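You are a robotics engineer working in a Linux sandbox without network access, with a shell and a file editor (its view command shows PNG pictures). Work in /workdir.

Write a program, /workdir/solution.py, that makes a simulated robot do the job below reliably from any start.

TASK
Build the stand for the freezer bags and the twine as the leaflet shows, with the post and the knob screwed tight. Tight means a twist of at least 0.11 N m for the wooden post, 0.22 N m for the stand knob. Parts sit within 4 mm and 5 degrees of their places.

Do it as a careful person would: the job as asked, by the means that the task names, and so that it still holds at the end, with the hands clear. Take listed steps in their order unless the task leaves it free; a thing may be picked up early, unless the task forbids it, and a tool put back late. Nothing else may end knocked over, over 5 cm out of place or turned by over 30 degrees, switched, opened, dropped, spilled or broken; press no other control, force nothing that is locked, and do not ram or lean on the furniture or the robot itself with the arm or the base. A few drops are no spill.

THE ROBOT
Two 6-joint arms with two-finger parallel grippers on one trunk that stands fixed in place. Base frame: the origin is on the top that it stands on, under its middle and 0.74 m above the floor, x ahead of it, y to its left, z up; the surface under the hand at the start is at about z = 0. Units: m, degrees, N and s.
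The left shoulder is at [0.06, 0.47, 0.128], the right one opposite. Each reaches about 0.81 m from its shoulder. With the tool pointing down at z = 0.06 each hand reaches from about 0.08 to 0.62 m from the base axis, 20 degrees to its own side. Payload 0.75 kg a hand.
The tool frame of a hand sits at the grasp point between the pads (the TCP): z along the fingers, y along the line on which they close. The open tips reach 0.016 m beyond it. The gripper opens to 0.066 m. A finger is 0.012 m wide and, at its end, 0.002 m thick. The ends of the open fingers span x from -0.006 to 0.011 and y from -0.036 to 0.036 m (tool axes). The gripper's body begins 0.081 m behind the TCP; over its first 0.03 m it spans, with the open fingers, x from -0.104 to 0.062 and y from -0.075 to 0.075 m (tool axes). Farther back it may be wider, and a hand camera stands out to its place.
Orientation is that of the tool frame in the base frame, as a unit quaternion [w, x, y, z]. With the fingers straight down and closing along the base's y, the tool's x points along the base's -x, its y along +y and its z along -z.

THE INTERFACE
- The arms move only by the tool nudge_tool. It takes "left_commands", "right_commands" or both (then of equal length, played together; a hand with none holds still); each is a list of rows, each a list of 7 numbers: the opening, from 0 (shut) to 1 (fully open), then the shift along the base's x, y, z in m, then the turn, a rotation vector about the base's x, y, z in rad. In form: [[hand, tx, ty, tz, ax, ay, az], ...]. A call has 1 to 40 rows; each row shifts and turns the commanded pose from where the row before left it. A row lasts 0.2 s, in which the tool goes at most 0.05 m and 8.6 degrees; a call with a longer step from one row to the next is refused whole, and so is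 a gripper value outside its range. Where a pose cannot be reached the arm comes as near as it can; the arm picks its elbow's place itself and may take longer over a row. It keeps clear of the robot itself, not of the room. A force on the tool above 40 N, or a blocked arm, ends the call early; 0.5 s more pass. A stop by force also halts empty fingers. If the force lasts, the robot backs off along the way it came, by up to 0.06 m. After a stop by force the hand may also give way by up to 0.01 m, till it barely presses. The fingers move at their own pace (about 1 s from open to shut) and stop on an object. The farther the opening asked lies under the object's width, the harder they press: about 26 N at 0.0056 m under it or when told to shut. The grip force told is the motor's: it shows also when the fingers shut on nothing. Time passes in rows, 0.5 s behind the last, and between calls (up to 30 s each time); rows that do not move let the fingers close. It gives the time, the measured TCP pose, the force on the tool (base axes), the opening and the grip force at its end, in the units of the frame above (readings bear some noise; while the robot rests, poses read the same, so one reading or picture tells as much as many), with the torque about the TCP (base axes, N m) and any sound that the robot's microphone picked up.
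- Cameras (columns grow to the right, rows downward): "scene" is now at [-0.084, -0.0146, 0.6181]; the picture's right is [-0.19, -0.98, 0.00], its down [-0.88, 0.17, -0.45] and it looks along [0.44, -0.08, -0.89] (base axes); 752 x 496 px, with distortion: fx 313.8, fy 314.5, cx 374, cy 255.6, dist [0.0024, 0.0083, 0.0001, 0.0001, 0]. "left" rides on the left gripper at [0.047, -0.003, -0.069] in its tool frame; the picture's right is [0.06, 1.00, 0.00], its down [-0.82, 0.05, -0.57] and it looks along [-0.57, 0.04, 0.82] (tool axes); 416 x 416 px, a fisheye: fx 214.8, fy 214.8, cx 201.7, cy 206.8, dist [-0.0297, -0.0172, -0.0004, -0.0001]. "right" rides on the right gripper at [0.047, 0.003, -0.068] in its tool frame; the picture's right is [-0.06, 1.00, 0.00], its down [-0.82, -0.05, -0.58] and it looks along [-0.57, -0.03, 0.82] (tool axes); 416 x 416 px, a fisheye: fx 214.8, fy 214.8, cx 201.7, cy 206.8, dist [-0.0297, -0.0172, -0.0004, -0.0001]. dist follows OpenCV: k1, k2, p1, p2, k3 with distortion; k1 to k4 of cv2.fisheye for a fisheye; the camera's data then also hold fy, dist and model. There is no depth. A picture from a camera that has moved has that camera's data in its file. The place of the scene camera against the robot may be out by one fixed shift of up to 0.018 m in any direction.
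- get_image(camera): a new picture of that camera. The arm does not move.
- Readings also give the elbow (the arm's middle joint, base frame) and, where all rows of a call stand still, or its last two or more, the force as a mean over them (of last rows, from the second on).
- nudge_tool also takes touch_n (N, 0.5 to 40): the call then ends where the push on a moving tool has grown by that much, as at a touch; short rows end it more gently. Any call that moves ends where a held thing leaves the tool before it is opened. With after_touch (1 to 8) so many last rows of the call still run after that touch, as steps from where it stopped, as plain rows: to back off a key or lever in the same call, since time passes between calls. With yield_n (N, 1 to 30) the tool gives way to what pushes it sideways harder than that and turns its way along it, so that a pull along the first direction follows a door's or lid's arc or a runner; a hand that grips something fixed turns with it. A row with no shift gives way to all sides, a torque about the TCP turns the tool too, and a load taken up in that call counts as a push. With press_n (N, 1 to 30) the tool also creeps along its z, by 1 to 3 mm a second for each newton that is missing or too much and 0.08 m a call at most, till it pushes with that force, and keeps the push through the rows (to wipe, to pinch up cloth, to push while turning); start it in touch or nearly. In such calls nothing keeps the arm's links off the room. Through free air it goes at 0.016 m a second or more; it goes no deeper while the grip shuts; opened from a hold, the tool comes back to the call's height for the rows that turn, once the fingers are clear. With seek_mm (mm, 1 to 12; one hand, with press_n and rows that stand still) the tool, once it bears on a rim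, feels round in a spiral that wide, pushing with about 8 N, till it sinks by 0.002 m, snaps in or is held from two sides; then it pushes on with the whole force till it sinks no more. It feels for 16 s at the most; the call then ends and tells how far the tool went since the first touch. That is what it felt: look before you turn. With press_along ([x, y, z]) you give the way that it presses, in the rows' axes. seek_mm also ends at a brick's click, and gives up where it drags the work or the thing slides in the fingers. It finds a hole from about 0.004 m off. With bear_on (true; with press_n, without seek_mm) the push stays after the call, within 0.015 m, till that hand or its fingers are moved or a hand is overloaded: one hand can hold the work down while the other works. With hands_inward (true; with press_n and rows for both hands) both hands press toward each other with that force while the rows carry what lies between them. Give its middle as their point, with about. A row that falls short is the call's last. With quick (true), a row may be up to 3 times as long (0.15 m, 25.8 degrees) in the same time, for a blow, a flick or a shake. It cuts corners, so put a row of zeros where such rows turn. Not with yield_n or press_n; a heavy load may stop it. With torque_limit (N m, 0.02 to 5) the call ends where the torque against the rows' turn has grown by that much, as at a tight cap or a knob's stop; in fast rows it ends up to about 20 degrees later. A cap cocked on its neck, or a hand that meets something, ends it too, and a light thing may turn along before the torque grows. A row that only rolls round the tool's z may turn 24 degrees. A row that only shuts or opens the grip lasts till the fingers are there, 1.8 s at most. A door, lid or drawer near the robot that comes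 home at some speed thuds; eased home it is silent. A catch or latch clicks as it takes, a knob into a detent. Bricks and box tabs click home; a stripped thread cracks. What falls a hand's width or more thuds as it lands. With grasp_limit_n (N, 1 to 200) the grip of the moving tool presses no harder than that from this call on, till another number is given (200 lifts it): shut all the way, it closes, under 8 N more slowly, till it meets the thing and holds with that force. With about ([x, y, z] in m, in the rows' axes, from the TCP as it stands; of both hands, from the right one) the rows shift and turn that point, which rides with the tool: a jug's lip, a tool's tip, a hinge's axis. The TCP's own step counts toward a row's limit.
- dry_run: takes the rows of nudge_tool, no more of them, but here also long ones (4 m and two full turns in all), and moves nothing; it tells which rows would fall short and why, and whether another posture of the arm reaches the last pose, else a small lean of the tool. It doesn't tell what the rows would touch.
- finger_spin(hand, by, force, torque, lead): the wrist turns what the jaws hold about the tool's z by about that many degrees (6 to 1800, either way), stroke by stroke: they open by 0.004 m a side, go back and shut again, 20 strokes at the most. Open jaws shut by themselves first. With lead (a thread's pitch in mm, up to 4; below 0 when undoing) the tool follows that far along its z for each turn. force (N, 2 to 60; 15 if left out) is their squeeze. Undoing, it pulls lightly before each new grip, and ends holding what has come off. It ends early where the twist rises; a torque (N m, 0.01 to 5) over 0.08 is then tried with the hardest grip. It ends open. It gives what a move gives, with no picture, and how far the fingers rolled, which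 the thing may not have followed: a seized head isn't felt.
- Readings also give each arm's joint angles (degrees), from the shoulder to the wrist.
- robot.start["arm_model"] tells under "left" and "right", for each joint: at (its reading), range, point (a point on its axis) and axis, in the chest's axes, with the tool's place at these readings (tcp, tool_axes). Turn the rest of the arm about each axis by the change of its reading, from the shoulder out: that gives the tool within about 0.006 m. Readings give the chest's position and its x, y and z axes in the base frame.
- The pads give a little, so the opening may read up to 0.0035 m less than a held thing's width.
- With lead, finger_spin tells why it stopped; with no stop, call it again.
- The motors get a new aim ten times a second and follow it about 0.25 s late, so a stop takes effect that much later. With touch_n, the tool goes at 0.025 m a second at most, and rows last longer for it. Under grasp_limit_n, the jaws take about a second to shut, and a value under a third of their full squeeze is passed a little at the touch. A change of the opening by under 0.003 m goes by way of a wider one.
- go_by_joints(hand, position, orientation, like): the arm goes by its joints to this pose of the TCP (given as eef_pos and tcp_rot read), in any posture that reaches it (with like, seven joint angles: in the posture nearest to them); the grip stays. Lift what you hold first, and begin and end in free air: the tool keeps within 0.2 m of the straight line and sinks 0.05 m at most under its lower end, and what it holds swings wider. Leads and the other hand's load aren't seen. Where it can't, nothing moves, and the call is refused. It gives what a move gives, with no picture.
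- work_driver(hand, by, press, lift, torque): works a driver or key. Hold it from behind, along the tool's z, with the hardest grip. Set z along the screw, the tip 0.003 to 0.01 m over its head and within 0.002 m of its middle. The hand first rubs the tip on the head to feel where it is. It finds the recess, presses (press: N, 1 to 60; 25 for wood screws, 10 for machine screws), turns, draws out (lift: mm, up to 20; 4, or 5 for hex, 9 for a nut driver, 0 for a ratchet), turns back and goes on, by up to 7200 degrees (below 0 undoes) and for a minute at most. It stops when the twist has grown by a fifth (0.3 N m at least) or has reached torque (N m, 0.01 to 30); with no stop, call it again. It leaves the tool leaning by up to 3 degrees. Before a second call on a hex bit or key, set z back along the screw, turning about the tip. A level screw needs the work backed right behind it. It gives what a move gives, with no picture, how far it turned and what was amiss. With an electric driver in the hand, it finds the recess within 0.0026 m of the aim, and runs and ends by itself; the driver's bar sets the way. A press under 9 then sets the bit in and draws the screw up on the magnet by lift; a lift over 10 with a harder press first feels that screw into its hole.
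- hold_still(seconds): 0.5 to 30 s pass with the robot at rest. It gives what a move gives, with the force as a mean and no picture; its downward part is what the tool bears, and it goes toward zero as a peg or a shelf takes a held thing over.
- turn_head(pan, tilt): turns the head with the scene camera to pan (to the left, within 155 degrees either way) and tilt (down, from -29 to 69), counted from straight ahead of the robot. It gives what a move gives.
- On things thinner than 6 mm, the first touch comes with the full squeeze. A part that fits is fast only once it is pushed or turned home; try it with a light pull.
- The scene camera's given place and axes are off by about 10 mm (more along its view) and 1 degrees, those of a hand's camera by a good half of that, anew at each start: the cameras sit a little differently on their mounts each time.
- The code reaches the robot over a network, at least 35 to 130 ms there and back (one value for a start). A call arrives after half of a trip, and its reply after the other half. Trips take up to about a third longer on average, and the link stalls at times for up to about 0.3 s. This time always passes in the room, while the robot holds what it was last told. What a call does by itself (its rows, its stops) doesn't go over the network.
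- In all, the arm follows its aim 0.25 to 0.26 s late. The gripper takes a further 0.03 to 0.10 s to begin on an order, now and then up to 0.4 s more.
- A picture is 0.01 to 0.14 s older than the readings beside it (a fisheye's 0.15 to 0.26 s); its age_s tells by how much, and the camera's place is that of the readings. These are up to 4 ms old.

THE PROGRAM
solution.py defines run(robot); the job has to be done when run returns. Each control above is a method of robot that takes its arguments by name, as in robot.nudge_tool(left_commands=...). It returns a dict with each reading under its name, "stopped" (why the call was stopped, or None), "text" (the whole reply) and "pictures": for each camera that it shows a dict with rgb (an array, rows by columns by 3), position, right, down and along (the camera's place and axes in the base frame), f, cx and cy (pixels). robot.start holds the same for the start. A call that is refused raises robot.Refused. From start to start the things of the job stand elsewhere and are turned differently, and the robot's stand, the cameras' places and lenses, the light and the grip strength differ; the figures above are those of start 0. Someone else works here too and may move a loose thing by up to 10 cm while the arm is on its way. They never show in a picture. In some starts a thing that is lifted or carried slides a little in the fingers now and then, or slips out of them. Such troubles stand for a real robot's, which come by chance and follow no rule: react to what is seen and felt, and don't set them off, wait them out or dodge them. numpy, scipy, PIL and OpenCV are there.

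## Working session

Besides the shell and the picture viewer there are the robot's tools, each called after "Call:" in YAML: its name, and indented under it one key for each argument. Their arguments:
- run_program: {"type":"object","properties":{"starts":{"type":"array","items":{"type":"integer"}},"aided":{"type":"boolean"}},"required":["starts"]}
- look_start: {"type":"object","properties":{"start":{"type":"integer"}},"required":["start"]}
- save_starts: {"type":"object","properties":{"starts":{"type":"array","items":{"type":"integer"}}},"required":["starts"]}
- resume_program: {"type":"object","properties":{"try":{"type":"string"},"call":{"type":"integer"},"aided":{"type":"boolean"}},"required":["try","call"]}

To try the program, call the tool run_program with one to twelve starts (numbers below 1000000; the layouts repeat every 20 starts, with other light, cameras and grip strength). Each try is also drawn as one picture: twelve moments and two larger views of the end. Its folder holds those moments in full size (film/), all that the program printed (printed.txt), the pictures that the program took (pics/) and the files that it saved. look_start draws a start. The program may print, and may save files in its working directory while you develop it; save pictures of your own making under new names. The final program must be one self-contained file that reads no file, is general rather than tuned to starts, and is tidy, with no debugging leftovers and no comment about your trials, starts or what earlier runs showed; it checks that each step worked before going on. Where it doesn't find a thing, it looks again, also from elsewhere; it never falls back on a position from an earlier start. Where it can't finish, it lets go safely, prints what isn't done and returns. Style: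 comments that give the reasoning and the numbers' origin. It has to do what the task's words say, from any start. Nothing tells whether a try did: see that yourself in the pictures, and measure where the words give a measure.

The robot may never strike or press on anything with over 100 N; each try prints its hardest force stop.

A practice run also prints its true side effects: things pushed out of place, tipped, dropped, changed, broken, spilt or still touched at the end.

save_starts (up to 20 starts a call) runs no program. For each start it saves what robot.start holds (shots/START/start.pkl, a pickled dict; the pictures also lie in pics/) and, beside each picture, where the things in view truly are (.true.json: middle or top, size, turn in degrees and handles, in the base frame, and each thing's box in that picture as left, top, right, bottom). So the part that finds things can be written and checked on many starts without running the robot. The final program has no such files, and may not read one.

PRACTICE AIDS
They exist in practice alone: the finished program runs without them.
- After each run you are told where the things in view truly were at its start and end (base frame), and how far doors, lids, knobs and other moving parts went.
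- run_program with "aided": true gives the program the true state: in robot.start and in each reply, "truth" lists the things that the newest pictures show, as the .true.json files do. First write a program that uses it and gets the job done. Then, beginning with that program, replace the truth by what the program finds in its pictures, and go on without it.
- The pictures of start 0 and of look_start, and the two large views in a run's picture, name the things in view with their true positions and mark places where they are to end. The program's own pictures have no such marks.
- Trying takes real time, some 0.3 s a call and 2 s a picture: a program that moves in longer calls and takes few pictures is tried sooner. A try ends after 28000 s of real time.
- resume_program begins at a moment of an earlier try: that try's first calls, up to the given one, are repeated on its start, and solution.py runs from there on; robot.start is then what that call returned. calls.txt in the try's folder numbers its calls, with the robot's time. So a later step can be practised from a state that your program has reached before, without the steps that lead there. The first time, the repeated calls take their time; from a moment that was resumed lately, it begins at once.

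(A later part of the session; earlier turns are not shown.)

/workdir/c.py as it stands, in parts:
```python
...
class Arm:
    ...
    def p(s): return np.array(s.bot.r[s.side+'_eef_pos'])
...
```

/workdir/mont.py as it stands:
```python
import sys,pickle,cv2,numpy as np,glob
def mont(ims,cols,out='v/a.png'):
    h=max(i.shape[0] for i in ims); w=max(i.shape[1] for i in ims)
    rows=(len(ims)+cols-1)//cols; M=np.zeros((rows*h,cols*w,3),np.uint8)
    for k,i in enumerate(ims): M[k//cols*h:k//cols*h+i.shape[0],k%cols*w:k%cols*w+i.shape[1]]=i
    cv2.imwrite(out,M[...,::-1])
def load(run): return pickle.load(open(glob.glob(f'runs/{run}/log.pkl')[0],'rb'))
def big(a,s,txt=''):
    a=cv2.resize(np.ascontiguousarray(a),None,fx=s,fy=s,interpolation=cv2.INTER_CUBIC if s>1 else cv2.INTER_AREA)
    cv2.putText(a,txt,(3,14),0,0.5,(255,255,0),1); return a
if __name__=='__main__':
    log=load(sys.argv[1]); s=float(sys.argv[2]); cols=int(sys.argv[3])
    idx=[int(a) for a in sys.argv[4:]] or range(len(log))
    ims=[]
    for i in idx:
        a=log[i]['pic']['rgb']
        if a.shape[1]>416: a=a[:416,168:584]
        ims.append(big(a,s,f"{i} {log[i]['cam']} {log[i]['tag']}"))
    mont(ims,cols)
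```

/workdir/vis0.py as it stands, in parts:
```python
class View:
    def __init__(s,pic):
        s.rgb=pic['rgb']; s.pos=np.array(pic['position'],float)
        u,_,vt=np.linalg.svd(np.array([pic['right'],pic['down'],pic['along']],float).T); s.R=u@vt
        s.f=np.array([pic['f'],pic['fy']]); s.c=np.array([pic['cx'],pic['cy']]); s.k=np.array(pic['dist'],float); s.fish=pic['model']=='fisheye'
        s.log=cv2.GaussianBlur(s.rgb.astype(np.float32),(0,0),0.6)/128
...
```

```bash
cd /workdir; mkdir -p src; cat > src/10_geometry.py <<'EOF'
import cv2
import numpy as np
from scipy.spatial.transform import Rotation

# ---------------------------------------------------------------- geometry
# Poses are 4 x 4 matrices in the robot's base frame; lengths are in m, angles in rad.

X, Y, Z = np.eye(3)
FLAT = np.array([1.0, 1.0, 0.0])
DEG = np.pi / 180


def norm(v):
    return np.linalg.norm(v, axis=-1)


def unit(v):
    v = np.asarray(v, float)
    return v / np.maximum(norm(v), 1e-12)[..., None]


def rot(vector):
    return cv2.Rodrigues(np.asarray(vector, float))[0]


def rotvec(matrix):
    return Rotation.from_matrix(matrix).as_rotvec()


def swing(a, b):
    """The shortest rotation vector that takes the direction a to b."""
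    axis = np.cross(a, b)
    return unit(axis) * np.arctan2(norm(axis), np.dot(a, b))


def heading(v):
    return np.arctan2(v[1], v[0])


def pose(position=(0, 0, 0), axes=np.eye(3)):
    T = np.eye(4)
    T[:3, :3], T[:3, 3] = axes, position
    return T


def inv(T):
    return pose(-T[:3, 3] @ T[:3, :3], T[:3, :3].T)


def apply(T, points):
    return np.asarray(points, float) @ T[:3, :3].T + T[:3, 3]


def shifted(T, shift):
    return pose(T[:3, 3] + shift, T[:3, :3])


def turned(T, vector, pivot):
    R = rot(vector)
    return pose(pivot - R @ pivot, R) @ T


def moved(T, step, pivot):
    """T turned by step[3:] about the pivot and then shifted by step[:3]."""
    return shifted(turned(T, step[3:], pivot), step[:3])


def gap(A, B, pivot):
    """The step for moved() that takes the pose A to B."""
    D = B @ inv(A)
    return np.r_[apply(D, pivot) - pivot, rotvec(D[:3, :3])]


def grid(*axes):
    return np.stack(np.meshgrid(*axes, indexing="ij"), -1).reshape(-1, len(axes))


# ---------------------------------------------------------------- kinematics
# Link lengths and ranges as robot.start["arm_model"] gives them. The six joints are waist,
# shoulder, elbow, forearm roll, wrist pitch and wrist roll, all counted as on the right arm.

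SHOULDERS = {"left": np.array([0.06, 0.47, 0.128]), "right": np.array([0.06, -0.47, 0.128])}
UPPER_ARM, CRANK = np.hypot(0.3, 0.0596), np.arctan2(0.0596, 0.3)
FOREARM, HAND = 0.3, 0.1997
JOINT_LOW = np.array([-175, -104, 2, -175, -105, -175]) * DEG
JOINT_HIGH = np.array([175, 70, 178, 175, 126, 175]) * DEG
DOWN = np.diag([-1.0, 1.0, -1.0])


def chain(side, q):
    """The tool's pose, and each joint's axis with a point on it."""
    waist = rot(Z * q[0])
    fore = waist @ rot(Y * (q[1] + q[2]))
    rolled = fore @ rot(Z * q[3])
    tool = rolled @ rot(Y * q[4]) @ rot(Z * q[5])
    shoulder = SHOULDERS[side]
    elbow = shoulder + waist @ rot(Y * (q[1] + CRANK))[:, 2] * UPPER_ARM
    wrist = elbow + fore[:, 2] * FOREARM
    axes = np.array([Z, waist[:, 1], waist[:, 1], fore[:, 2], rolled[:, 1], tool[:, 2]])
    points = np.array([shoulder, shoulder, elbow, wrist, wrist, wrist])
    return pose(wrist + tool[:, 2] * HAND, tool), axes, points


def forward(side, q):
    return chain(side, q)[0]


def joints(side, T):
    """Joint angles for a tool pose, elbow up. Out of reach gives the stretched arm."""
    w = T[:3, 3] - HAND * T[:3, 2] - SHOULDERS[side]
    bend = np.arccos(np.clip((w @ w - UPPER_ARM**2 - FOREARM**2) / (2 * UPPER_ARM * FOREARM), -1, 1))
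    lift = np.arctan2(FOREARM * np.sin(bend), UPPER_ARM + FOREARM * np.cos(bend))
    waist, shoulder, elbow = heading(w), np.arctan2(norm(w[:2]), w[2]) - lift - CRANK, bend + CRANK
    M = (rot(Z * waist) @ rot(Y * (shoulder + elbow))).T @ T[:3, :3]
    return np.array([waist, shoulder, elbow, heading(M[:, 2]),
                     np.arccos(np.clip(M[2, 2], -1, 1)), np.arctan2(M[2, 1], -M[2, 0])])


def aimed(bearing, lean, roll):
    """Tool axes: fingers down, leaned so that they point toward the bearing, then rolled."""
    return rot(Z * bearing) @ rot(-Y * lean) @ DOWN @ rot(Z * roll)


EOF
cat > src/20_camera.py <<'EOF'
# ---------------------------------------------------------------- pictures


def sample(image, pixels):
    """The image's values at pixel positions of any array shape."""
    flat = np.asarray(pixels, np.float32).reshape(-1, 2)
    count = len(flat)
    padded = np.pad(flat, ((0, -count % 256 if count else 256), (0, 0))).reshape(-1, 256, 2)
    values = cv2.remap(image, padded, None, cv2.INTER_CUBIC, borderMode=cv2.BORDER_REPLICATE)
    return values.reshape(-1, *image.shape[2:])[:count].reshape(pixels.shape[:-1] + image.shape[2:])


class View:
    """A picture with its lens and the camera's pose (axes: right, down, along)."""

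    def __init__(self, picture):
        self.rgb = cv2.GaussianBlur(picture["rgb"].astype(np.float32), (0, 0), 0.6)
        axes = np.array([picture["right"], picture["down"], picture["along"]], float).T
        self.pose = pose(picture["position"], rot(rotvec(axes)))
        self.focal = np.array([picture["f"], picture["fy"]])
        self.centre = np.array([picture["cx"], picture["cy"]])
        self.dist = np.array(picture["dist"], float)
        self.fisheye = picture["model"] == "fisheye"
        # Pixels that show nothing of the room: the border, a fisheye's black corners (its
        # image circle has a radius of 230 px) and, set by the arm, the fingers.
        self.blind = np.ones(self.rgb.shape[:2], np.float32)
        self.blind[3:-3, 3:-3] = 0
        if self.fisheye:
            self.blind[norm(self.pixels() - self.centre) > 222] = 1

    @property
    def eye(self):
        return self.pose[:3, 3]

    def pixels(self):
        return np.moveaxis(np.indices(self.blind.shape)[::-1], 0, -1).astype(float)

    def project(self, points):
        x, y, z = np.moveaxis((np.asarray(points, float) - self.eye) @ self.pose[:3, :3], -1, 0)
        k = self.dist
        if self.fisheye:
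            r = np.hypot(x, y) + 1e-12
            angle = np.minimum(np.arctan2(r, z), 1.5)
            scale = angle * np.polyval([*k[::-1], 1], angle**2) / r
            u, v = x * scale, y * scale
        else:
            z = np.maximum(z, 0.3 * np.hypot(x, y))
            a, b = x / z, y / z
            r2 = a * a + b * b
            scale = np.polyval([k[4], k[1], k[0], 1], r2)
            u = a * scale + 2 * k[2] * a * b + k[3] * (r2 + 2 * a * a)
            v = b * scale + 2 * k[3] * a * b + k[2] * (r2 + 2 * b * b)
        return np.stack([u, v], -1) * self.focal + self.centre

    def rays(self, pixels):
        d = (np.asarray(pixels, float) - self.centre) / self.focal
        if self.fisheye:
            angle = r = norm(d)[..., None]
            for _ in range(8):
                angle = np.minimum(r / np.polyval([*self.dist[::-1], 1], angle**2), 1.5)
            local = np.concatenate([unit(d) * np.sin(angle), np.cos(angle)], -1)
        else:
            d = cv2.undistortPoints(d.reshape(-1, 1, 2), np.eye(3), self.dist).reshape(d.shape)
            local = unit(np.concatenate([d, np.ones_like(d[..., :1])], -1))
        return local @ self.pose[:3, :3].T

    def shows(self, pixels):
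        return sample(self.blind, pixels) < 0.5

    def trace(self, outline):
        """An outline in the picture: its pixels and the unit normals that point outward."""
        points, along, outward = np.moveaxis(outline, -2, 0)[:3]
        pixels = self.project(points)
        normals = unit(self.project(points + 1e-4 * along) - pixels)[..., ::-1] * [-1, 1]
        side = np.sum((self.project(points + 1e-4 * outward) - pixels) * normals, -1)
        return pixels, normals * np.where(side < 0, -1, 1)[..., None]

    def edges(self, pixels, normals, contrast, reach):
        """The likeliest edge within reach (px) along each normal: its offset and a weight.

        contrast is the direction in RGB in which the inside differs from the outside, or
        zero where any change of colour counts."""
        steps = np.arange(-reach - 1, reach + 1.1, 0.5)
        line = pixels[:, None] + steps[:, None] * normals[:, None]
        beside = normals[:, None, ::-1] * [-1, 1]
        profile = sum(sample(self.rgb, line + k * beside) for k in (-1, 0, 1)) / 3
        change = profile[:, :-2] - profile[:, 2:]
        slope = np.where(contrast.any(1)[:, None],
                         np.maximum(np.sum(change * contrast[:, None], -1), 0), norm(change))
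        before, here, after = slope[:, :-2], slope[:, 1:-1], slope[:, 2:]
        steps = steps[2:-2]
        merit = ((here > before) & (here >= after)) * np.sqrt(here) * np.exp(-(steps / reach) ** 2 / 2)
        best = np.arange(len(pixels)), merit.argmax(1)
        bend = np.maximum(2 * here[best] - before[best] - after[best], 1e-6)
        offsets = steps[best[1]] + np.clip((after[best] - before[best]) / bend / 4, -0.25, 0.25)
        # Grain makes slopes of 2 to 3 grey levels a pixel; from 8 on an edge counts fully.
        weights = np.clip((here[best] - 2.5) / 5.5, 0, 1) * (merit[best] > 0)
        return offsets, weights * self.shows(pixels + offsets[:, None] * normals)


# An outline is an array (n, 4, 3): for each of its samples the point, the direction along the
# edge, a direction out of the thing, and the expected contrast (see View.edges).

ANY, LIGHTER, DARKER, LESS_BLUE = np.zeros(3), unit([1, 1, 1]), unit([-1, -1, -1]), -Z


def line(a, b, count, outward, contrast=ANY):
    a, b = np.asarray(a, float), np.asarray(b, float)
    points = a + (b - a) * (np.arange(count)[:, None] + 0.5) / count
    return np.stack(np.broadcast_arrays(points, unit(b - a), outward, contrast), 1)


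def arc(centre, radius, count, middle=0.0, half=np.pi, contrast=ANY):
    angles = middle + half * ((2 * np.arange(count) + 1) / count - 1)
    outward = np.stack([np.cos(angles), np.sin(angles), 0 * angles], 1)
    return np.stack(np.broadcast_arrays(centre + radius * outward, np.cross(Z, outward), outward, contrast), 1)


def placed(T, outline):
    """An outline taken from a thing's own frame to the pose T."""
    result = outline.copy()
    result[:, :3] = outline[:, :3] @ T[:3, :3].T
    result[:, 0] += T[:3, 3]
    return result


def in_sight(view, points, screens):
    """Which points none of the screening things hides, or nearly hides, from the camera."""
    rays = view.eye + (points - view.eye) * np.linspace(0.05, 0.985, 60)[:, None, None]
    slack = 3 * norm(rays - view.eye) / view.focal[0]
    seen = np.ones(len(points), bool)
    for thing in screens:
        seen &= (thing.distance(rays) > slack).all(0)
    return seen


class Fit:
    """The pose at which a shape's outline lies on the picture's edges.

    spread says how far the guess may be off: three shifts and three turns about the pivot,
    along the given axes. support is the share of the visible outline that met an edge, count
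    the number of such samples, and information the inverse covariance of the measurement."""

    def __init__(self, view, shape, guess, spread, pivot=None, axes=np.eye(3), screens=(), reach=6):
        self.pivot = guess[:3, 3] if pivot is None else pivot
        frame = np.kron(np.eye(2), axes)
        self.prior = frame @ np.diag(1 / np.square(spread)) @ frame.T
        self.step = np.zeros(6)
        self.pose = guess
        for reach in np.r_[np.geomspace(reach, 2, 4), 2]:
            outline = placed(self.pose, shape.outline(apply(inv(self.pose), view.eye)))
            points = outline[:, 0]
            own = apply(inv(self.pose), points)
            pixels, normals = view.trace(outline)
            visible = view.shows(pixels) & in_sight(view, points, screens)
            offsets, weights = view.edges(pixels, normals, outline[:, 3], reach)
            weights = weights * visible
            slopes = np.stack([np.sum((view.project(points + 1e-5 * axis) - pixels) * normals, 1) / 1e-5
                               for axis in (X, Y, Z)], 1)
            slopes = np.hstack([slopes, np.cross(points - self.pivot - self.step[:3], slopes)])
            for _ in range(4):
                misses = offsets - np.sum((view.project(apply(self.pose, own)) - pixels) * normals, 1)
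                # Single edges are good to 0.2 px, but neighbours err together: count 0.6 px.
                trust = weights / (1 + (3 * misses / reach) ** 2) ** 2 / 0.6**2
                self.information = slopes.T @ (slopes * trust[:, None])
                self.step += np.linalg.solve(self.information + self.prior,
                                             slopes.T @ (trust * misses) - self.prior @ self.step)
                self.pose = moved(guess, self.step, self.pivot)
        self.count = np.sum(weights * (np.abs(misses) < 1))
        self.support = self.count / max(visible.sum(), 1)


EOF
cat > src/30_shapes.py <<'EOF'
# ---------------------------------------------------------------- the parts
# A part's frame sits in the middle of its underside, z up. Sizes are those of the kit,
# measured in close pictures.


class Round:
    """A turned part: a cylinder, perhaps with a bore, or with a stud or a point on top."""

    def __init__(self, radius, body, height=None, top_radius=0.0, bore=0.0, pointed=False, contrast=ANY):
        self.radius, self.body, self.height = radius, body, height or body
        self.top_radius, self.bore, self.pointed, self.contrast = top_radius, bore, pointed, contrast
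        self.width = 2 * radius

    def distance(self, p):
        r, z = np.hypot(p[..., 0], p[..., 1]), p[..., 2]
        return np.minimum(solid(r - self.radius, np.abs(z - self.body / 2) - self.body / 2),
                          solid(r - self.top_radius, np.abs(z - self.height / 2) - self.height / 2))

    def outline(self, eye):
        toward = heading(eye)
        # The eye's rays graze the side at this angle from its own bearing.
        graze = np.arccos(min(self.radius / max(norm(eye[:2]), 1e-9), 1))
        pieces = []
        if graze > 0.3:
            for angle in (toward - graze, toward + graze):
                side = rot(Z * angle)[:, 0]
                foot, shoulder = side * self.radius, side * self.radius + Z * self.body
                pieces.append(line(foot, shoulder, int(self.body / 0.006), side, self.contrast))
                if self.pointed:
                    pieces.append(line(shoulder, side * self.top_radius + Z * self.height, 3, side))
        for z, facing in ((0, eye[2] < 0), (self.body, eye[2] > self.body))[:1 if self.pointed else 2]:
            # Of a face that the eye sees, the far rim is the outline; of the other, the near one.
            middle, half = (toward + np.pi, np.pi - graze) if facing else (toward, graze)
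            count = int(half * (3 + self.radius / 0.003))
            pieces.append(arc(Z * z, self.radius, count, middle, half, self.contrast))
            if facing and self.bore:
                pieces.append(arc(Z * z, self.bore, 14, contrast=DARKER))
        return np.concatenate(pieces)


class Slab:
    """A flat block, long along its x, with holes (x, radius) on its middle line."""

    def __init__(self, length, width, height, corner, holes=(), hole_contrast=DARKER):
        self.length, self.width, self.height = length, width, height
        self.corner, self.holes, self.hole_contrast = corner, holes, hole_contrast

    def distance(self, p):
        beyond = np.abs(p - Z * self.height / 2) - np.array([self.length, self.width, self.height]) / 2
        return solid(*np.moveaxis(beyond, -1, 0))

    def outline(self, eye):
        half = np.array([self.length, self.width, 0]) / 2
        pieces = [arc(X * x + Z * self.height, radius, 16, contrast=self.hole_contrast)
                  for x, radius in self.holes]
        for side, along in ((X, Y), (-X, Y), (Y, X), (-Y, X)):
            foot, span = side * half, along * (half - self.corner)
            top = foot + Z * self.height
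            # A side face that shows as a sliver (0.3 to 4 px) blurs its two edges into one.
            face = norm(np.cross(unit(np.cross(foot - eye, along)), unit(np.cross(top - eye, along))))
            face *= np.sign((eye - foot) @ side)
            for middle in [top] if face < 0.0015 else [top, foot] if face > 0.018 else []:
                pieces.append(line(middle - span, middle + span, int(norm(span) / 0.0027), side))
        return np.concatenate(pieces)


def solid(*beyond):
    """The distance to a solid, from how far a point lies beyond each pair of its faces."""
    beyond = np.stack(beyond, -1)
    return norm(np.maximum(beyond, 0)) + np.minimum(beyond.max(-1), 0)


SOCKET_X = 0.064
STUD_TOP = 0.040
BASE = Slab(0.216, 0.104, 0.024, 0.006, [(-SOCKET_X, 0.0086), (SOCKET_X, 0.0086)], LESS_BLUE)
YOKE = Slab(0.168, 0.036, 0.010, 0.005, [(-SOCKET_X, 0.006), (0, 0.005), (SOCKET_X, 0.006)])
POST = Round(0.012, 0.136, 0.162, top_radius=0.004)
ROD = Round(0.005, 0.167, 0.177, top_radius=0.001, pointed=True)
ROLL = Round(0.023, 0.130, bore=0.009)
SPOOL = Round(0.025, 0.100, bore=0.009)
KNOB = Round(0.018, 0.024, contrast=DARKER)


class Thing:
    """A shape and where it was last seen."""

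    def __init__(self, name, shape, T=None):
        self.name, self.shape, self.pose = name, shape, T

    @property
    def foot(self):
        return self.pose[:3, 3]

    def distance(self, points):
        return self.shape.distance(apply(inv(self.pose), points))


# ---------------------------------------------------------------- the hand as its camera sees it

# The cameras' nominal places in the tool frame, from the robot's description.
MOUNTS = {"left": pose([0.0471, -0.0028, -0.068], rot([-0.4899, -0.4618, 1.4603])),
          "right": pose([0.047, 0.0028, -0.0677], rot([-0.4691, -0.498, 1.575]))}


class Fingers:
    """Both fingers at an opening, in the tool frame."""

    # Straight edges of one finger, triangulated from hand-camera pictures: both ends in mm
    # (y from the pad), the number of samples, and the side on which the room shows.
    EDGES = [((6.1, 0.1, 16.1), (-0.5, 0.0, 16.0), 4, Z),
             ((-2.89, 0.28, 13.25), (-23.41, 5.93, -44.77), 24, -X),
             ((17.55, 22.82, -31.84), (8.73, 2.97, 12.77), 20, Z),
             ((8.81, 5.85, -38.9), (9.42, 7.95, -45.5), 6, -X),
             ((13.77, 6.95, -47.69), (18.67, 7.56, -52.94), 8, -Z),
             ((17.58, 7.82, -55.82), (8.04, 7.62, -55.91), 8, Z),
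             ((-18.51, 7.49, -57.55), (-19.04, 7.71, -61.97), 4, -X)]
    # Corners of a hull round that finger, in the same frame.
    HULL = [(8, -0.5, 17), (-2, -0.5, 17), (8, 3, 17), (-28, 6, -57), (-20, 6, -80),
            (27, 6, -52), (27, 6, -80), (24, 34, -47), (24, 34, -80)]

    def __init__(self, width):
        self.width = width

    def both(self, millimetres):
        points = np.array(millimetres) / 1000 + Y * self.width / 2
        return points, points * [1, -1, 1]

    def outline(self, eye=None):
        return np.concatenate([line(*ends, count, outward, DARKER)
                               for a, b, count, outward in self.EDGES for ends in self.both([a, b])])

    def hide(self, view, tool):
        """Marks the fingers as blind in their camera's view."""
        for corners in self.both(self.HULL):
            between = corners[:, None, None] + (corners - corners[:, None])[:, :, None] * np.linspace(0, 1, 5)[:, None]
            hull = cv2.convexHull(view.project(apply(tool, between.reshape(-1, 3))).astype(np.int32))
            cv2.fillConvexPoly(view.blind, hull, 1)
            cv2.polylines(view.blind, [hull], True, 1, 5)


def edge_merit(view, outlines, blur):
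    """How well outlines (..., n, 4, 3) lie on edges when a few pixels (blur) don't matter."""
    image = np.log(cv2.GaussianBlur(view.rgb, (0, 0), blur / 2) + 8)
    pixels, normals = view.trace(outlines)
    change = sample(image, pixels - blur * normals) - sample(image, pixels + blur * normals)
    contrast = outlines[..., 3, :]
    step = np.where(contrast.any(-1), np.sum(change * contrast, -1), norm(change))
    # Capped, so that the whole outline counts for more than a few hard edges.
    return np.mean(np.clip(step / 0.5, -0.5, 1) * view.shows(pixels), -1)


def find_mount(view, side, width):
    """Where the camera truly sits on the tool (up to 13 mm off), from the open fingers."""
    view.pose = MOUNTS[side]
    fingers = Fingers(width)
    shifts = grid(*[np.arange(-0.016, 0.0161, 0.002)] * 3)
    outlines = np.array([placed(pose(shift), fingers.outline()[::2]) for shift in shifts[:1] * 0]).repeat(len(shifts), 0)
    outlines[:, :, 0] += shifts[:, None]
    guess = pose(shifts[edge_merit(view, outlines, 4).argmax()])
    fit = Fit(view, fingers, guess, [0.005] * 3 + [0.6 * DEG] * 3, pivot=view.eye, reach=10)
    return inv(fit.pose) @ MOUNTS[side], fit.support


EOF
cat src/10* src/20* src/30* > k.py; cat > t6.py <<'EOF'
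from k import *; import pickle,time
from mont import *
cam=pickle.load(open('v/fing.pkl','rb'))[2]; E=[]; ims=[]
for s in range(20):
    r=pickle.load(open(f'shots/{s}/start.pkl','rb'))
    for h in('left','right'):
        t=time.time(); v=View(r['pictures'][h]); M,sup=find_mount(v,h,r[h+'_grip_width'])
        d=gap(MOUNTS[h],M,MOUNTS[h][:3,3])-cam[f'start{s}',h]; E.append([*d[:3]*1e3,*d[3:]/DEG,sup,time.time()-t])
        if sup<.75 or abs(d[:3]).max()>3e-4: print(s,h,np.round(E[-1],2))
print(np.mean(E,0).round(2),np.std(E,0).round(2))
for s in (0,3):
  log=load(f'007_start{s}')
  for i in ([4,5,6,7] if s==0 else [35,36,37,38]):
    l=log[i];h=l['cam'];v=View(l['pic']); v.pose=moved(MOUNTS[h],cam[f'start{s}',h],MOUNTS[h][:3,3]); Fingers(l['r'][h+'_grip_width']).hide(v,np.eye(4))
    a=l['pic']['rgb'].copy(); a[v.blind>.5,0]=160; ims.append(a)
mont(ims,4)
EOF
python3 t6.py
```

```text
18 left [ 0.58 -2.47 -1.56 -0.81 -0.21 -0.77  0.64  0.31]
[ 0.01 -0.05  0.   -0.02 -0.02 -0.02  0.92  0.32] [0.1  0.39 0.25 0.13 0.05 0.12 0.05 0.07]
```

View /workdir/v/a.png

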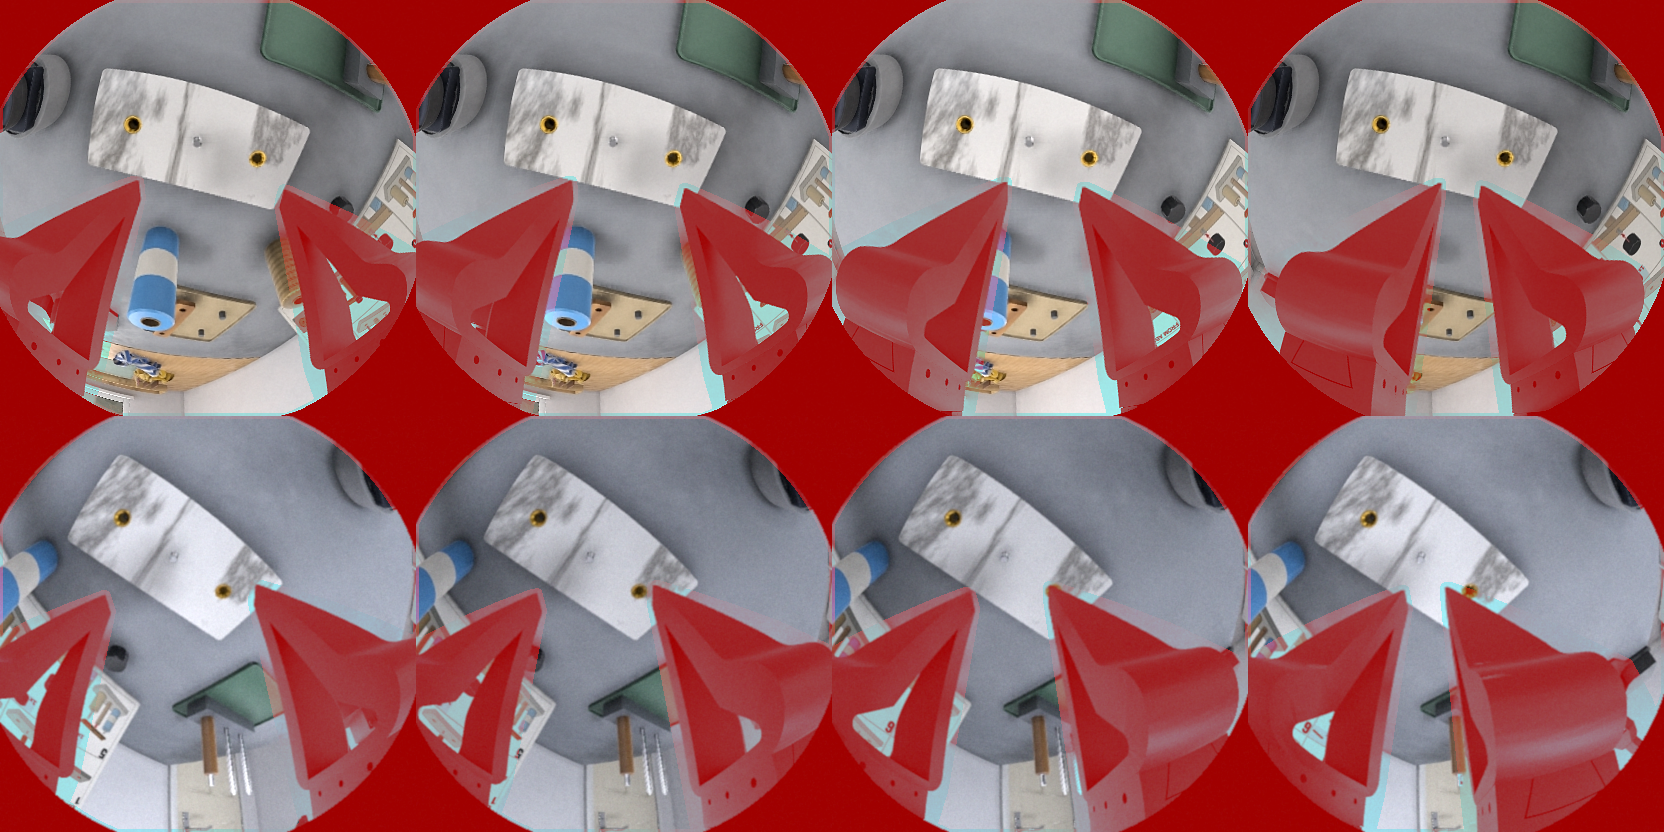

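```bash
cd /workdir; python3 - <<'EOF'
s=open('src/20_camera.py').read()
s=s.replace('''class Fit:''','''def doubt(shifts, turns, axes=np.eye(3)):
    """The covariance of a step (see moved), from its spreads along and about the given axes."""
    frame = np.kron(np.eye(2), axes)
    return frame @ np.diag(np.r_[np.ones(3) * shifts, np.ones(3) * turns] ** 2 + 1e-12) @ frame.T


class Fit:''')
s=s.replace('''    spread says how far the guess may be off: three shifts and three turns about the pivot,
    along the given axes. support is the share of the visible outline that met an edge, count
    the number of such samples, and information the inverse covariance of the measurement."""

    def __init__(self, view, shape, guess, spread, pivot=None, axes=np.eye(3), screens=(), reach=6):''','''    covariance says how far the guess may be off, as a step about the pivot. support is the
    share of the visible outline that met an edge, count the number of such samples, and
    information the inverse covariance of what the picture alone says."""

    def __init__(self, view, shape, guess, covariance, pivot=None, screens=(), reach=6):''')
s=s.replace('''        frame = np.kron(np.eye(2), axes)
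        self.prior = frame @ np.diag(1 / np.square(spread)) @ frame.T
''','''        self.prior = np.linalg.inv(covariance)
''')
open('src/20_camera.py','w').write(s)
s=open('src/30_shapes.py').read()
s=s.replace("[0.005] * 3 + [0.6 * DEG] * 3, pivot","doubt(0.005, 0.6 * DEG), pivot")
s=s.replace("np.array([placed(pose(shift), fingers.outline()[::2]) for shift in shifts[:1] * 0]).repeat(len(shifts), 0)","np.repeat(fingers.outline()[None, ::2], len(shifts), 0)")
open('src/30_shapes.py','w').write(s)
EOF
cat > src/50_robot.py <<'EOF'
# ---------------------------------------------------------------- the robot


class Trouble(Exception):
    """A step did not work out."""


class Link:
    """The robot's controls, and its newest readings."""

    def __init__(self, robot):
        self.robot, self.reading = robot, robot.start

    def call(self, control, **arguments):
        try:
            reply = getattr(self.robot, control)(**arguments)
        except self.robot.Refused as refusal:
            raise Trouble(f"the robot refused {control}: {refusal}") from refusal
        if "left_eef_pos" in reply:
            self.reading = reply
        return reply

    def picture(self, camera):
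        return View(self.call("get_image", camera=camera)["pictures"][camera])


FULL_OPENING = 0.066


class Arm:
    """One arm. Its poses are true ones: the readings, corrected by what its camera has shown."""

    # The motors' readings are off by an angle at each joint (most at the wrist) and a shift.
    SPREAD = np.r_[np.array([1, 0.5, 0.3, 3, 1.8, 1.8]) * DEG, 0.006, 0.004, 0.003]

    def __init__(self, link, side):
        self.link, self.side = link, side
        self.mount = MOUNTS[side]
        self.error = np.zeros(9)
        self.trim = np.eye(4)  # what the last sight of the base showed beyond that error
        self.command = self.read
        self.opening = min(self.width / FULL_OPENING, 1)

    @property
    def read(self):
        quaternion = np.roll(self.link.reading[self.side + "_tcp_rot"], -1)
        return pose(self.link.reading[self.side + "_eef_pos"], Rotation.from_quat(quaternion).as_matrix())

    @property
    def width(self):
        return self.link.reading[self.side + "_grip_width"]

    @property
    def force(self):
        return np.array(self.link.reading[self.side + "_force"])

    @property
    def tool(self):
        return self.true(self.read)

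    def true(self, read):
        return shifted(forward(self.side, joints(self.side, read) + self.error[:6]), self.error[6:]) @ self.trim

    def motors(self, tool):
        """The joint readings at which the tool truly has this pose."""
        return joints(self.side, shifted(tool @ inv(self.trim), -self.error[6:])) - self.error[:6]

    def bearing(self, point):
        return heading(point - SHOULDERS[self.side])

    def sensitivity(self, pivot):
        """How the camera's pose, as a step about the pivot, changes with the error."""
        _, axes, points = chain(self.side, joints(self.side, self.read) + self.error[:6])
        return np.block([[np.cross(axes, pivot - points).T, np.eye(3)], [axes.T, np.zeros((3, 3))]])

    def camera(self):
        return self.tool @ self.mount

    def look(self):
        # The fisheye's picture is up to 0.26 s old, so the arm has to be at rest first.
        self.link.call("hold_still", seconds=0.5)
        view = self.link.picture(self.side)
        view.pose = self.camera()
        Fingers(self.width).hide(view, self.tool)
        return view

    def play(self, commands, **options):
        """Runs commanded poses as rows. Gives the reason for a stop, or None."""
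        for first in range(0, len(commands), 40):
            rows = []
            for command in commands[first:first + 40]:
                rows.append([float(self.opening), *gap(self.command, command, self.command[:3, 3]).tolist()])
                self.command = command
            stopped = self.link.call("nudge_tool", **{self.side + "_commands": rows}, **options)["stopped"]
            if stopped or "press_n" in options:
                self.command = self.read
            if stopped:
                return stopped
        return None

    def slide(self, target, pace=0.02, **options):
        """Takes the command straight to a pose, pace (m) a row."""
        origin = self.command[:3, 3]
        step = gap(self.command, target, origin)
        count = int(max(norm(step[:3]) / pace, norm(step[3:]) / (7 * DEG))) + 1
        return self.play([moved(self.command, step * (k + 1) / count, origin) for k in range(count)], **options)

    def move(self, tool, pace=0.02, **options):
        """A straight move. The command keeps its present lead, which makes up for the sag."""
        read = self.read
        step = gap(read, forward(self.side, self.motors(tool)), read[:3, 3])
        return self.slide(moved(self.command, step, self.command[:3, 3]), pace, **options)

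    def shift(self, vector, pace=0.02, **options):
        return self.slide(shifted(self.command, vector), pace, **options)

    def settle(self, tool, point=(0, 0, 0), within=0.001, tries=8):
        """Edges on against the joints' friction till a point of the tool frame is in place."""
        for _ in range(tries):
            pivot = apply(self.tool, point)
            step = gap(self.tool, tool, pivot)
            if norm(step[:3] * [1, 1, 0.5]) < within and norm(step[3:]) < 0.4 * DEG + 4 * within:
                return True
            self.slide(moved(self.command, 0.8 * step, pivot), 0.01)
        return False

    def jaws(self, width, **options):
        self.opening = min(width / FULL_OPENING, 1)
        return self.play([self.command] * 3, **options)


class Head:
    """The scene camera. Its error is a shift, and a turn about its own axes."""

    SPREAD = np.r_[[0.013] * 3, [1 * DEG] * 3]

    def __init__(self, link):
        self.link = link
        self.error = np.zeros(6)
        self.trim = np.eye(4)
        self.read = None

    @property
    def tool(self):
        return shifted(self.read @ pose(axes=rot(self.error[3:])), self.error[:3])

    def camera(self):
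        return self.tool

    def sensitivity(self, pivot):
        axes = self.read[:3, :3]
        return np.block([[np.eye(3), np.cross(axes.T, pivot - self.read[:3, 3]).T], [np.zeros((3, 3)), axes]])

    def look(self, pan=0, tilt=62):
        if norm(np.subtract(self.link.reading["head pan, tilt"], [pan, tilt])) > 1:
            self.link.call("turn_head", pan=pan, tilt=tilt)
            self.link.call("hold_still", seconds=0.5)
        view = self.link.picture("scene")
        self.read = view.pose
        view.pose = self.camera()
        return view


class Bearings:
    """A Kalman filter over the marble base's place and the errors of all three cameras.

    The base is large, sharp-edged and level, so each sight of it says where a camera truly is."""

    def __init__(self, base, cameras):
        self.base, self.cameras = base, cameras
        self.covariance = np.diag(np.concatenate([np.zeros(3)] + [c.SPREAD for c in cameras]) ** 2)
        ends = 3 + np.cumsum([len(c.SPREAD) for c in cameras])
        self.slots = {c: slice(end - len(c.SPREAD), end) for c, end in zip(cameras, ends)}
        self.loosen(0.03, 5 * DEG)

    def loosen(self, shift, turn):
        """Allows for the base having moved by about so much."""
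        self.covariance[:3, :3] += np.diag([shift, shift, turn]) ** 2

    def sight(self, camera, view, screens=()):
        """Takes in a view of the base and corrects the view's pose. False if it isn't there."""
        camera.trim = np.eye(4)
        view.pose = camera.camera()
        pivot = self.base.foot.copy()
        H = np.zeros((6, len(self.covariance)))
        H[[0, 1, 5], [0, 1, 2]] = 1
        H[:, self.slots[camera]] = -camera.sensitivity(pivot)
        # What the error model leaves over: 0.7 mm and 0.25 degrees at the tool.
        lever = np.eye(6)
        lever[:3, 3:] = np.cross(np.eye(3), pivot - camera.tool[:3, 3]).T
        jitter = lever @ doubt(0.0007, 0.25 * DEG) @ lever.T
        expected = H @ self.covariance @ H.T + jitter
        fit = search(view, BASE, self.base.pose, expected, screens)
        if fit.support < 0.6 or fit.count < 35:
            return False
        noise = np.linalg.inv(fit.information + 1e-3 * fit.prior)
        measured = noise @ (fit.information + fit.prior) @ fit.step
        gain = self.covariance @ H.T @ np.linalg.inv(expected + noise)
        change = gain @ measured
        self.covariance -= gain @ H @ self.covariance
        self.base.pose = moved(self.base.pose, H[:, :3] @ change[:3], pivot)
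        for other, slot in self.slots.items():
            other.error += change[slot]
        seen_from = self.base.pose @ inv(fit.pose) @ view.pose
        camera.trim = inv(camera.tool) @ seen_from @ inv(camera.camera()) @ camera.tool
        view.pose = seen_from
        return True


EOF
python3 - <<'EOF'
s=open('src/20_camera.py').read()
s=s.replace("screens=(), reach=6):","screens=(), reach=6, step=np.zeros(6)):").replace('''        self.step = np.zeros(6)
        self.pose = guess
''','''        self.step = step.copy()
        self.pose = moved(guess, step, self.pivot)
''')
t=open('src/30_shapes.py').read()
a=t.index('def edge_merit'); b=t.index('def find_mount')
s+=t[a:b]+'''def search(view, shape, guess, covariance, screens=(), pivot=None):
    """A Fit whose guess may be many pixels off: it starts from the best of a cloud of poses."""
    pivot = guess[:3, 3] if pivot is None else pivot
    outline = placed(guess, shape.outline(apply(inv(guess), view.eye)))
    outline = outline[in_sight(view, outline[:, 0], screens)]
    outline = outline[::1 + len(outline) // 90]
    random, root = np.random.default_rng(0), np.linalg.cholesky(covariance)
    cloud = np.zeros((1, 6))
    for scatter, count, blur in ((1.2, 2500, 5), (0.35, 60, 3), (0.12, 40, 2)) if len(outline) else ():
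        cloud = np.vstack([cloud, (cloud + scatter * random.normal(size=(count, *cloud.shape))).reshape(-1, 6)])
        steps = cloud @ root.T
        outlines = np.repeat(outline[None], len(cloud), 0)
        outlines[:, :, 0] -= pivot
        outlines[:, :, :3] = outlines[:, :, :3] @ Rotation.from_rotvec(-steps[:, 3:]).as_matrix()[:, None]
        outlines[:, :, 0] += pivot + steps[:, None, :3]
        merit = edge_merit(view, outlines, blur) - 0.002 * norm(cloud) ** 2
        cloud = cloud[np.argsort(-merit)[:20]]
    fits = [Fit(view, shape, guess, covariance, pivot, screens, 5, step) for step in (np.zeros(6), root @ cloud[0])]
    return max(fits, key=lambda fit: fit.count)


'''
open('src/20_camera.py','w').write(s); open('src/30_shapes.py','w').write(t[:a]+t[b:])
EOF
cat > dev.py <<'EOF'

# ======== dev hooks
import sys, pickle, time, traceback
np.set_printoptions(precision=4,suppress=True,linewidth=170)
LOG=[]; TRUTH=[None]
_call=Link.call
def _c(self,control,**kw):
    r=_call(self,control,**kw); self.n=getattr(self,'n',0)+1
    if r.get('truth'): TRUTH[0]=r['truth']
    if r.get('stopped'): print(f'   [{self.n}] stopped:',r['stopped'][:200])
    for k in r:
        if not k.startswith(('left_','right_','chest','head p')) and k not in('t','stopped','text','truth','pictures','taken') and 'joints allow' not in k: print(f'   [{self.n}]',k,':',r[k])
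    if control=='get_image':
        LOG.append(dict(cam=kw['camera'],tag=f'c{self.n}',pic=r['pictures'][kw['camera']],r={k:v for k,v in self.reading.items() if k not in('pictures','text','truth')},truth=r.get('truth'),fits=[]))
    return r
Link.call=_c
def truth(name,near=None):
    T=[t for t in TRUTH[0] if name in t['name']]
    if near is not None: T.sort(key=lambda t:norm(np.array(t['centre'])[:2]-near[:2]))
    return T[0] if T else None
def tstr(name,near=None):
    t=truth(name,near); return t and f"{t['centre']} tilt {t['tilt']} yaw {t['yaw']} z {t['foot_top_z']}"
def mm(v): return (np.asarray(v)*1e3).round(1)
def dg(v): return (np.asarray(v)/DEG).round(2)
def run(robot):
    so=sys.stdout; sys.stdout=open('out.txt','w',buffering=1)
    try:
        TRUTH[0]=robot.start.get('truth'); experiment(robot)
    except Exception: traceback.print_exc(file=sys.stdout); print('CRASH',file=so)
    finally: pickle.dump(LOG,open('log.pkl','wb')); sys.stdout=so
EOF
cat > build.sh <<'EOF'
#!/bin/sh
cd /workdir; cat src/*.py > k.py
if [ "$1" = dev ]; then shift; cat k.py dev.py "$@" > solution.py; else cp k.py solution.py; fi
python3 -c "import ast;ast.parse(open('solution.py').read())"
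EOF
chmod +x build.sh
cat > e0.py <<'EOF'
def setup(robot,sides='lr'):
    link=Link(robot); L,R,H=Arm(link,'left'),Arm(link,'right'),Head(link)
    T0={n:truth(n) for n in ['marble','wooden post','yoke','knob','spool','roll']}; T0['rods']=[t for t in TRUTH[0] if 'rod' in t['name']]
    t=T0['marble']; base=Thing('base',BASE,pose(np.array(t['centre'])*FLAT,rot(Z*t['yaw']*DEG))); B=base.foot.copy()
    K=Bearings(base,[L,R,H]); K.covariance[:3,:3]=np.diag([.0003,.0003,.005])**2
    for A in (L,R):
        A.command[:3,:3]=DOWN
        A.mount,s=find_mount(View(robot.start['pictures'][A.side]),A.side,A.width); print('mount',s)
        A.home=pose([.28,.42 if A is L else -.42,.28],DOWN); go(A,A.home)
    for A in [a for a in (R,L) if a.side[0] in sides]:
        d=(B-SHOULDERS[A.side])*FLAT; C=B-unit(d)*max(0,norm(d)-.5)
        go(A,pose(C+Z*.23,aimed(A.bearing(B),0,0)))
        for z,roll in ((.17,0),(.17,-90),(.17,90),(.11,0)):
            go(A,pose(C+Z*z,aimed(A.bearing(B),0,roll*DEG)))
            t=time.time(); print(K.sight(A,A.look()),dg(A.error[:6]),mm(A.error[6:]),mm(A.trim[:3,3]),dg(rotvec(A.trim[:3,:3])),time.time()-t)
        go(A,pose(C+Z*.23,aimed(A.bearing(B),0,0)))
        if A is R: go(A,A.home)
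    return link,L,R,H,K,base,T0
def go(A,T):
    a,b=joints(A.side,A.command),A.motors(shifted(T,Z*.006)); n=int(max(abs(b-a)/DEG/[2,2,3,4,4,5]))+1
    p0,p1=A.command[:3,3],forward(A.side,b)[:3,3]
    return A.play([pose(p0+(p1-p0)*t,forward(A.side,a+(b-a)*t)[:3,:3]) for t in np.arange(1,n+1)/n])
def held_fit(A,v,shape,G,s=.003,t=3):
    f=search(v,shape,A.tool@G,doubt(s,t*DEG),pivot=A.tool[:3,3]); G=inv(A.tool)@f.pose
    print('  held',round(f.support,2),round(f.count),'foot',mm(G[:3,3]),'axis',dg(G[:3,2][:2]),'world mid',mm(apply(f.pose,Z*shape.height/2)),'tilt',dg(f.pose[:2,2]))
    return G
EOF
cat > e.py <<'EOF'
def experiment(robot):
    link,L,R,H,K,base,T0=setup(robot); B=base.foot
    P=pose(np.array(T0['wooden post']['centre'])*FLAT+Z*.004); az=L.bearing(P[:3,3])
    T=pose(P[:3,3]+Z*.12,aimed(az,0,0))
    go(L,shifted(T,Z*.11)); L.move(shifted(T,Z*.06)); L.settle(shifted(T,Z*.06))
    v=L.look(); f=search(v,POST,P,doubt([.004,.004,.001],.5*DEG)); print('post',f.support,mm(f.pose[:3,3]),dg(f.pose[:2,2]),tstr('wooden post'))
    T[:3,3]=apply(f.pose,Z*.12)
    L.move(T); print(L.settle(T),mm(L.tool[:3,3]-T[:3,3])); v=L.look(); G=held_fit(L,v,POST,inv(L.tool)@f.pose)
    L.jaws(0); print('w',L.width,link.reading['left_gripper_force'],tstr('wooden post')); G=held_fit(L,L.look(),POST,G)
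    L.move(shifted(T,Z*.06),.008); G=held_fit(L,L.look(),POST,G); print(tstr('wooden post'))
    go(R,pose(B+[0.03,-.13,.17],aimed(R.bearing(B),0,0))); 
    goal=pose(B+Z*(STUD_TOP+.015)); Q=aimed(L.bearing(B),0,0)
    def tool_for(z):
        Rr=rot(swing(Q@G[:3,2],Z))@Q; return pose(base.foot+Z*z-Rr@G[:3,3],Rr)
    go(L,tool_for(.065))
    for i in range(3):
        print(L.settle(tool_for(.046),G[:3,3],.0006),link.n)
        v=L.look(); print(K.sight(L,v,[Thing('',POST,L.tool@G)]),mm(L.trim[:3,3]),dg(rotvec(L.trim[:3,:3]))); G=held_fit(L,v,POST,G,.001,1); print(tstr('wooden post'),'foot',mm((L.tool@G)[:3,3]-base.foot))
    R.look()
    for i in range(12):
        L.shift(-Z*.002); print(mm((L.tool@G)[:3,3]-base.foot),L.force,tstr('wooden post'))
    R.look(); G=held_fit(L,L.look(),POST,G)
    print('calls',link.n)
    for i in range(4):
        r=link.call('finger_spin',hand='left',by=900,lead=1.25,force=20,torque=.15); print(mm(L.tool[:3,3]-base.foot),L.width,L.force,tstr('wooden post')); L.look(); print(r['t'])
    print(r['text']); R.look()
EOF
./build.sh dev e0.py e.py
```

```text
(no output)
```

Call:
run_program:
  starts: [0]
  aided: true

```text
start 0: the program ran to its end; ended at 191 s after 117 calls; force stops 0; side effects: none; picture: runs/008_start0/film.png
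truly, at the start (base frame, m): marble base middle [0.208, -0.012, 0.02], turned -177.0 degrees; pointed rod middle [0.341, 0.272, 0.093], turned -80.0 degrees; pointed rod middle [0.351, 0.219, 0.093], turned -80.0 degrees; freezer bag roll middle [0.209, -0.163, 0.065], turned -21.0 degrees; twine spool middle [0.383, -0.13, 0.05], turned -17.0 degrees; wooden yoke middle [0.273, -0.363, 0.021], turned -96.0 degrees; wooden post middle [0.362, 0.16, 0.085], turned 100.0 degrees; stand knob middle [0.438, -0.03, 0.012], turned 102.0 degrees; post tray middle [0.312, 0.208, 0.017], turned -80.0 degrees; bag stand leaflet middle [0.591, -0.084, 0.133], turned -91.0 degrees; refill tray middle [0.322, -0.368, 0.01], turned -96.0 degrees
truly, at the end (base frame, m): marble base middle [0.208, -0.012, 0.02], turned -177.0 degrees; pointed rod middle [0.341, 0.272, 0.093], turned -80.0 degrees; pointed rod middle [0.351, 0.219, 0.093], turned -80.0 degrees; freezer bag roll middle [0.208, -0.164, 0.065], turned -21.0 degrees; twine spool middle [0.383, -0.13, 0.05], turned -17.0 degrees; wooden yoke middle [0.273, -0.363, 0.021], turned -96.0 degrees; wooden post middle [0.23, -0.135, 0.012], turned -138.0 degrees; stand knob middle [0.438, -0.03, 0.012], turned 102.0 degrees; post tray middle [0.312, 0.208, 0.017], turned -80.0 degrees; refill tray middle [0.322, -0.368, 0.01], turned -96.0 degrees; bag stand leaflet middle [0.591, -0.084, 0.133], turned -91.0 degrees
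```

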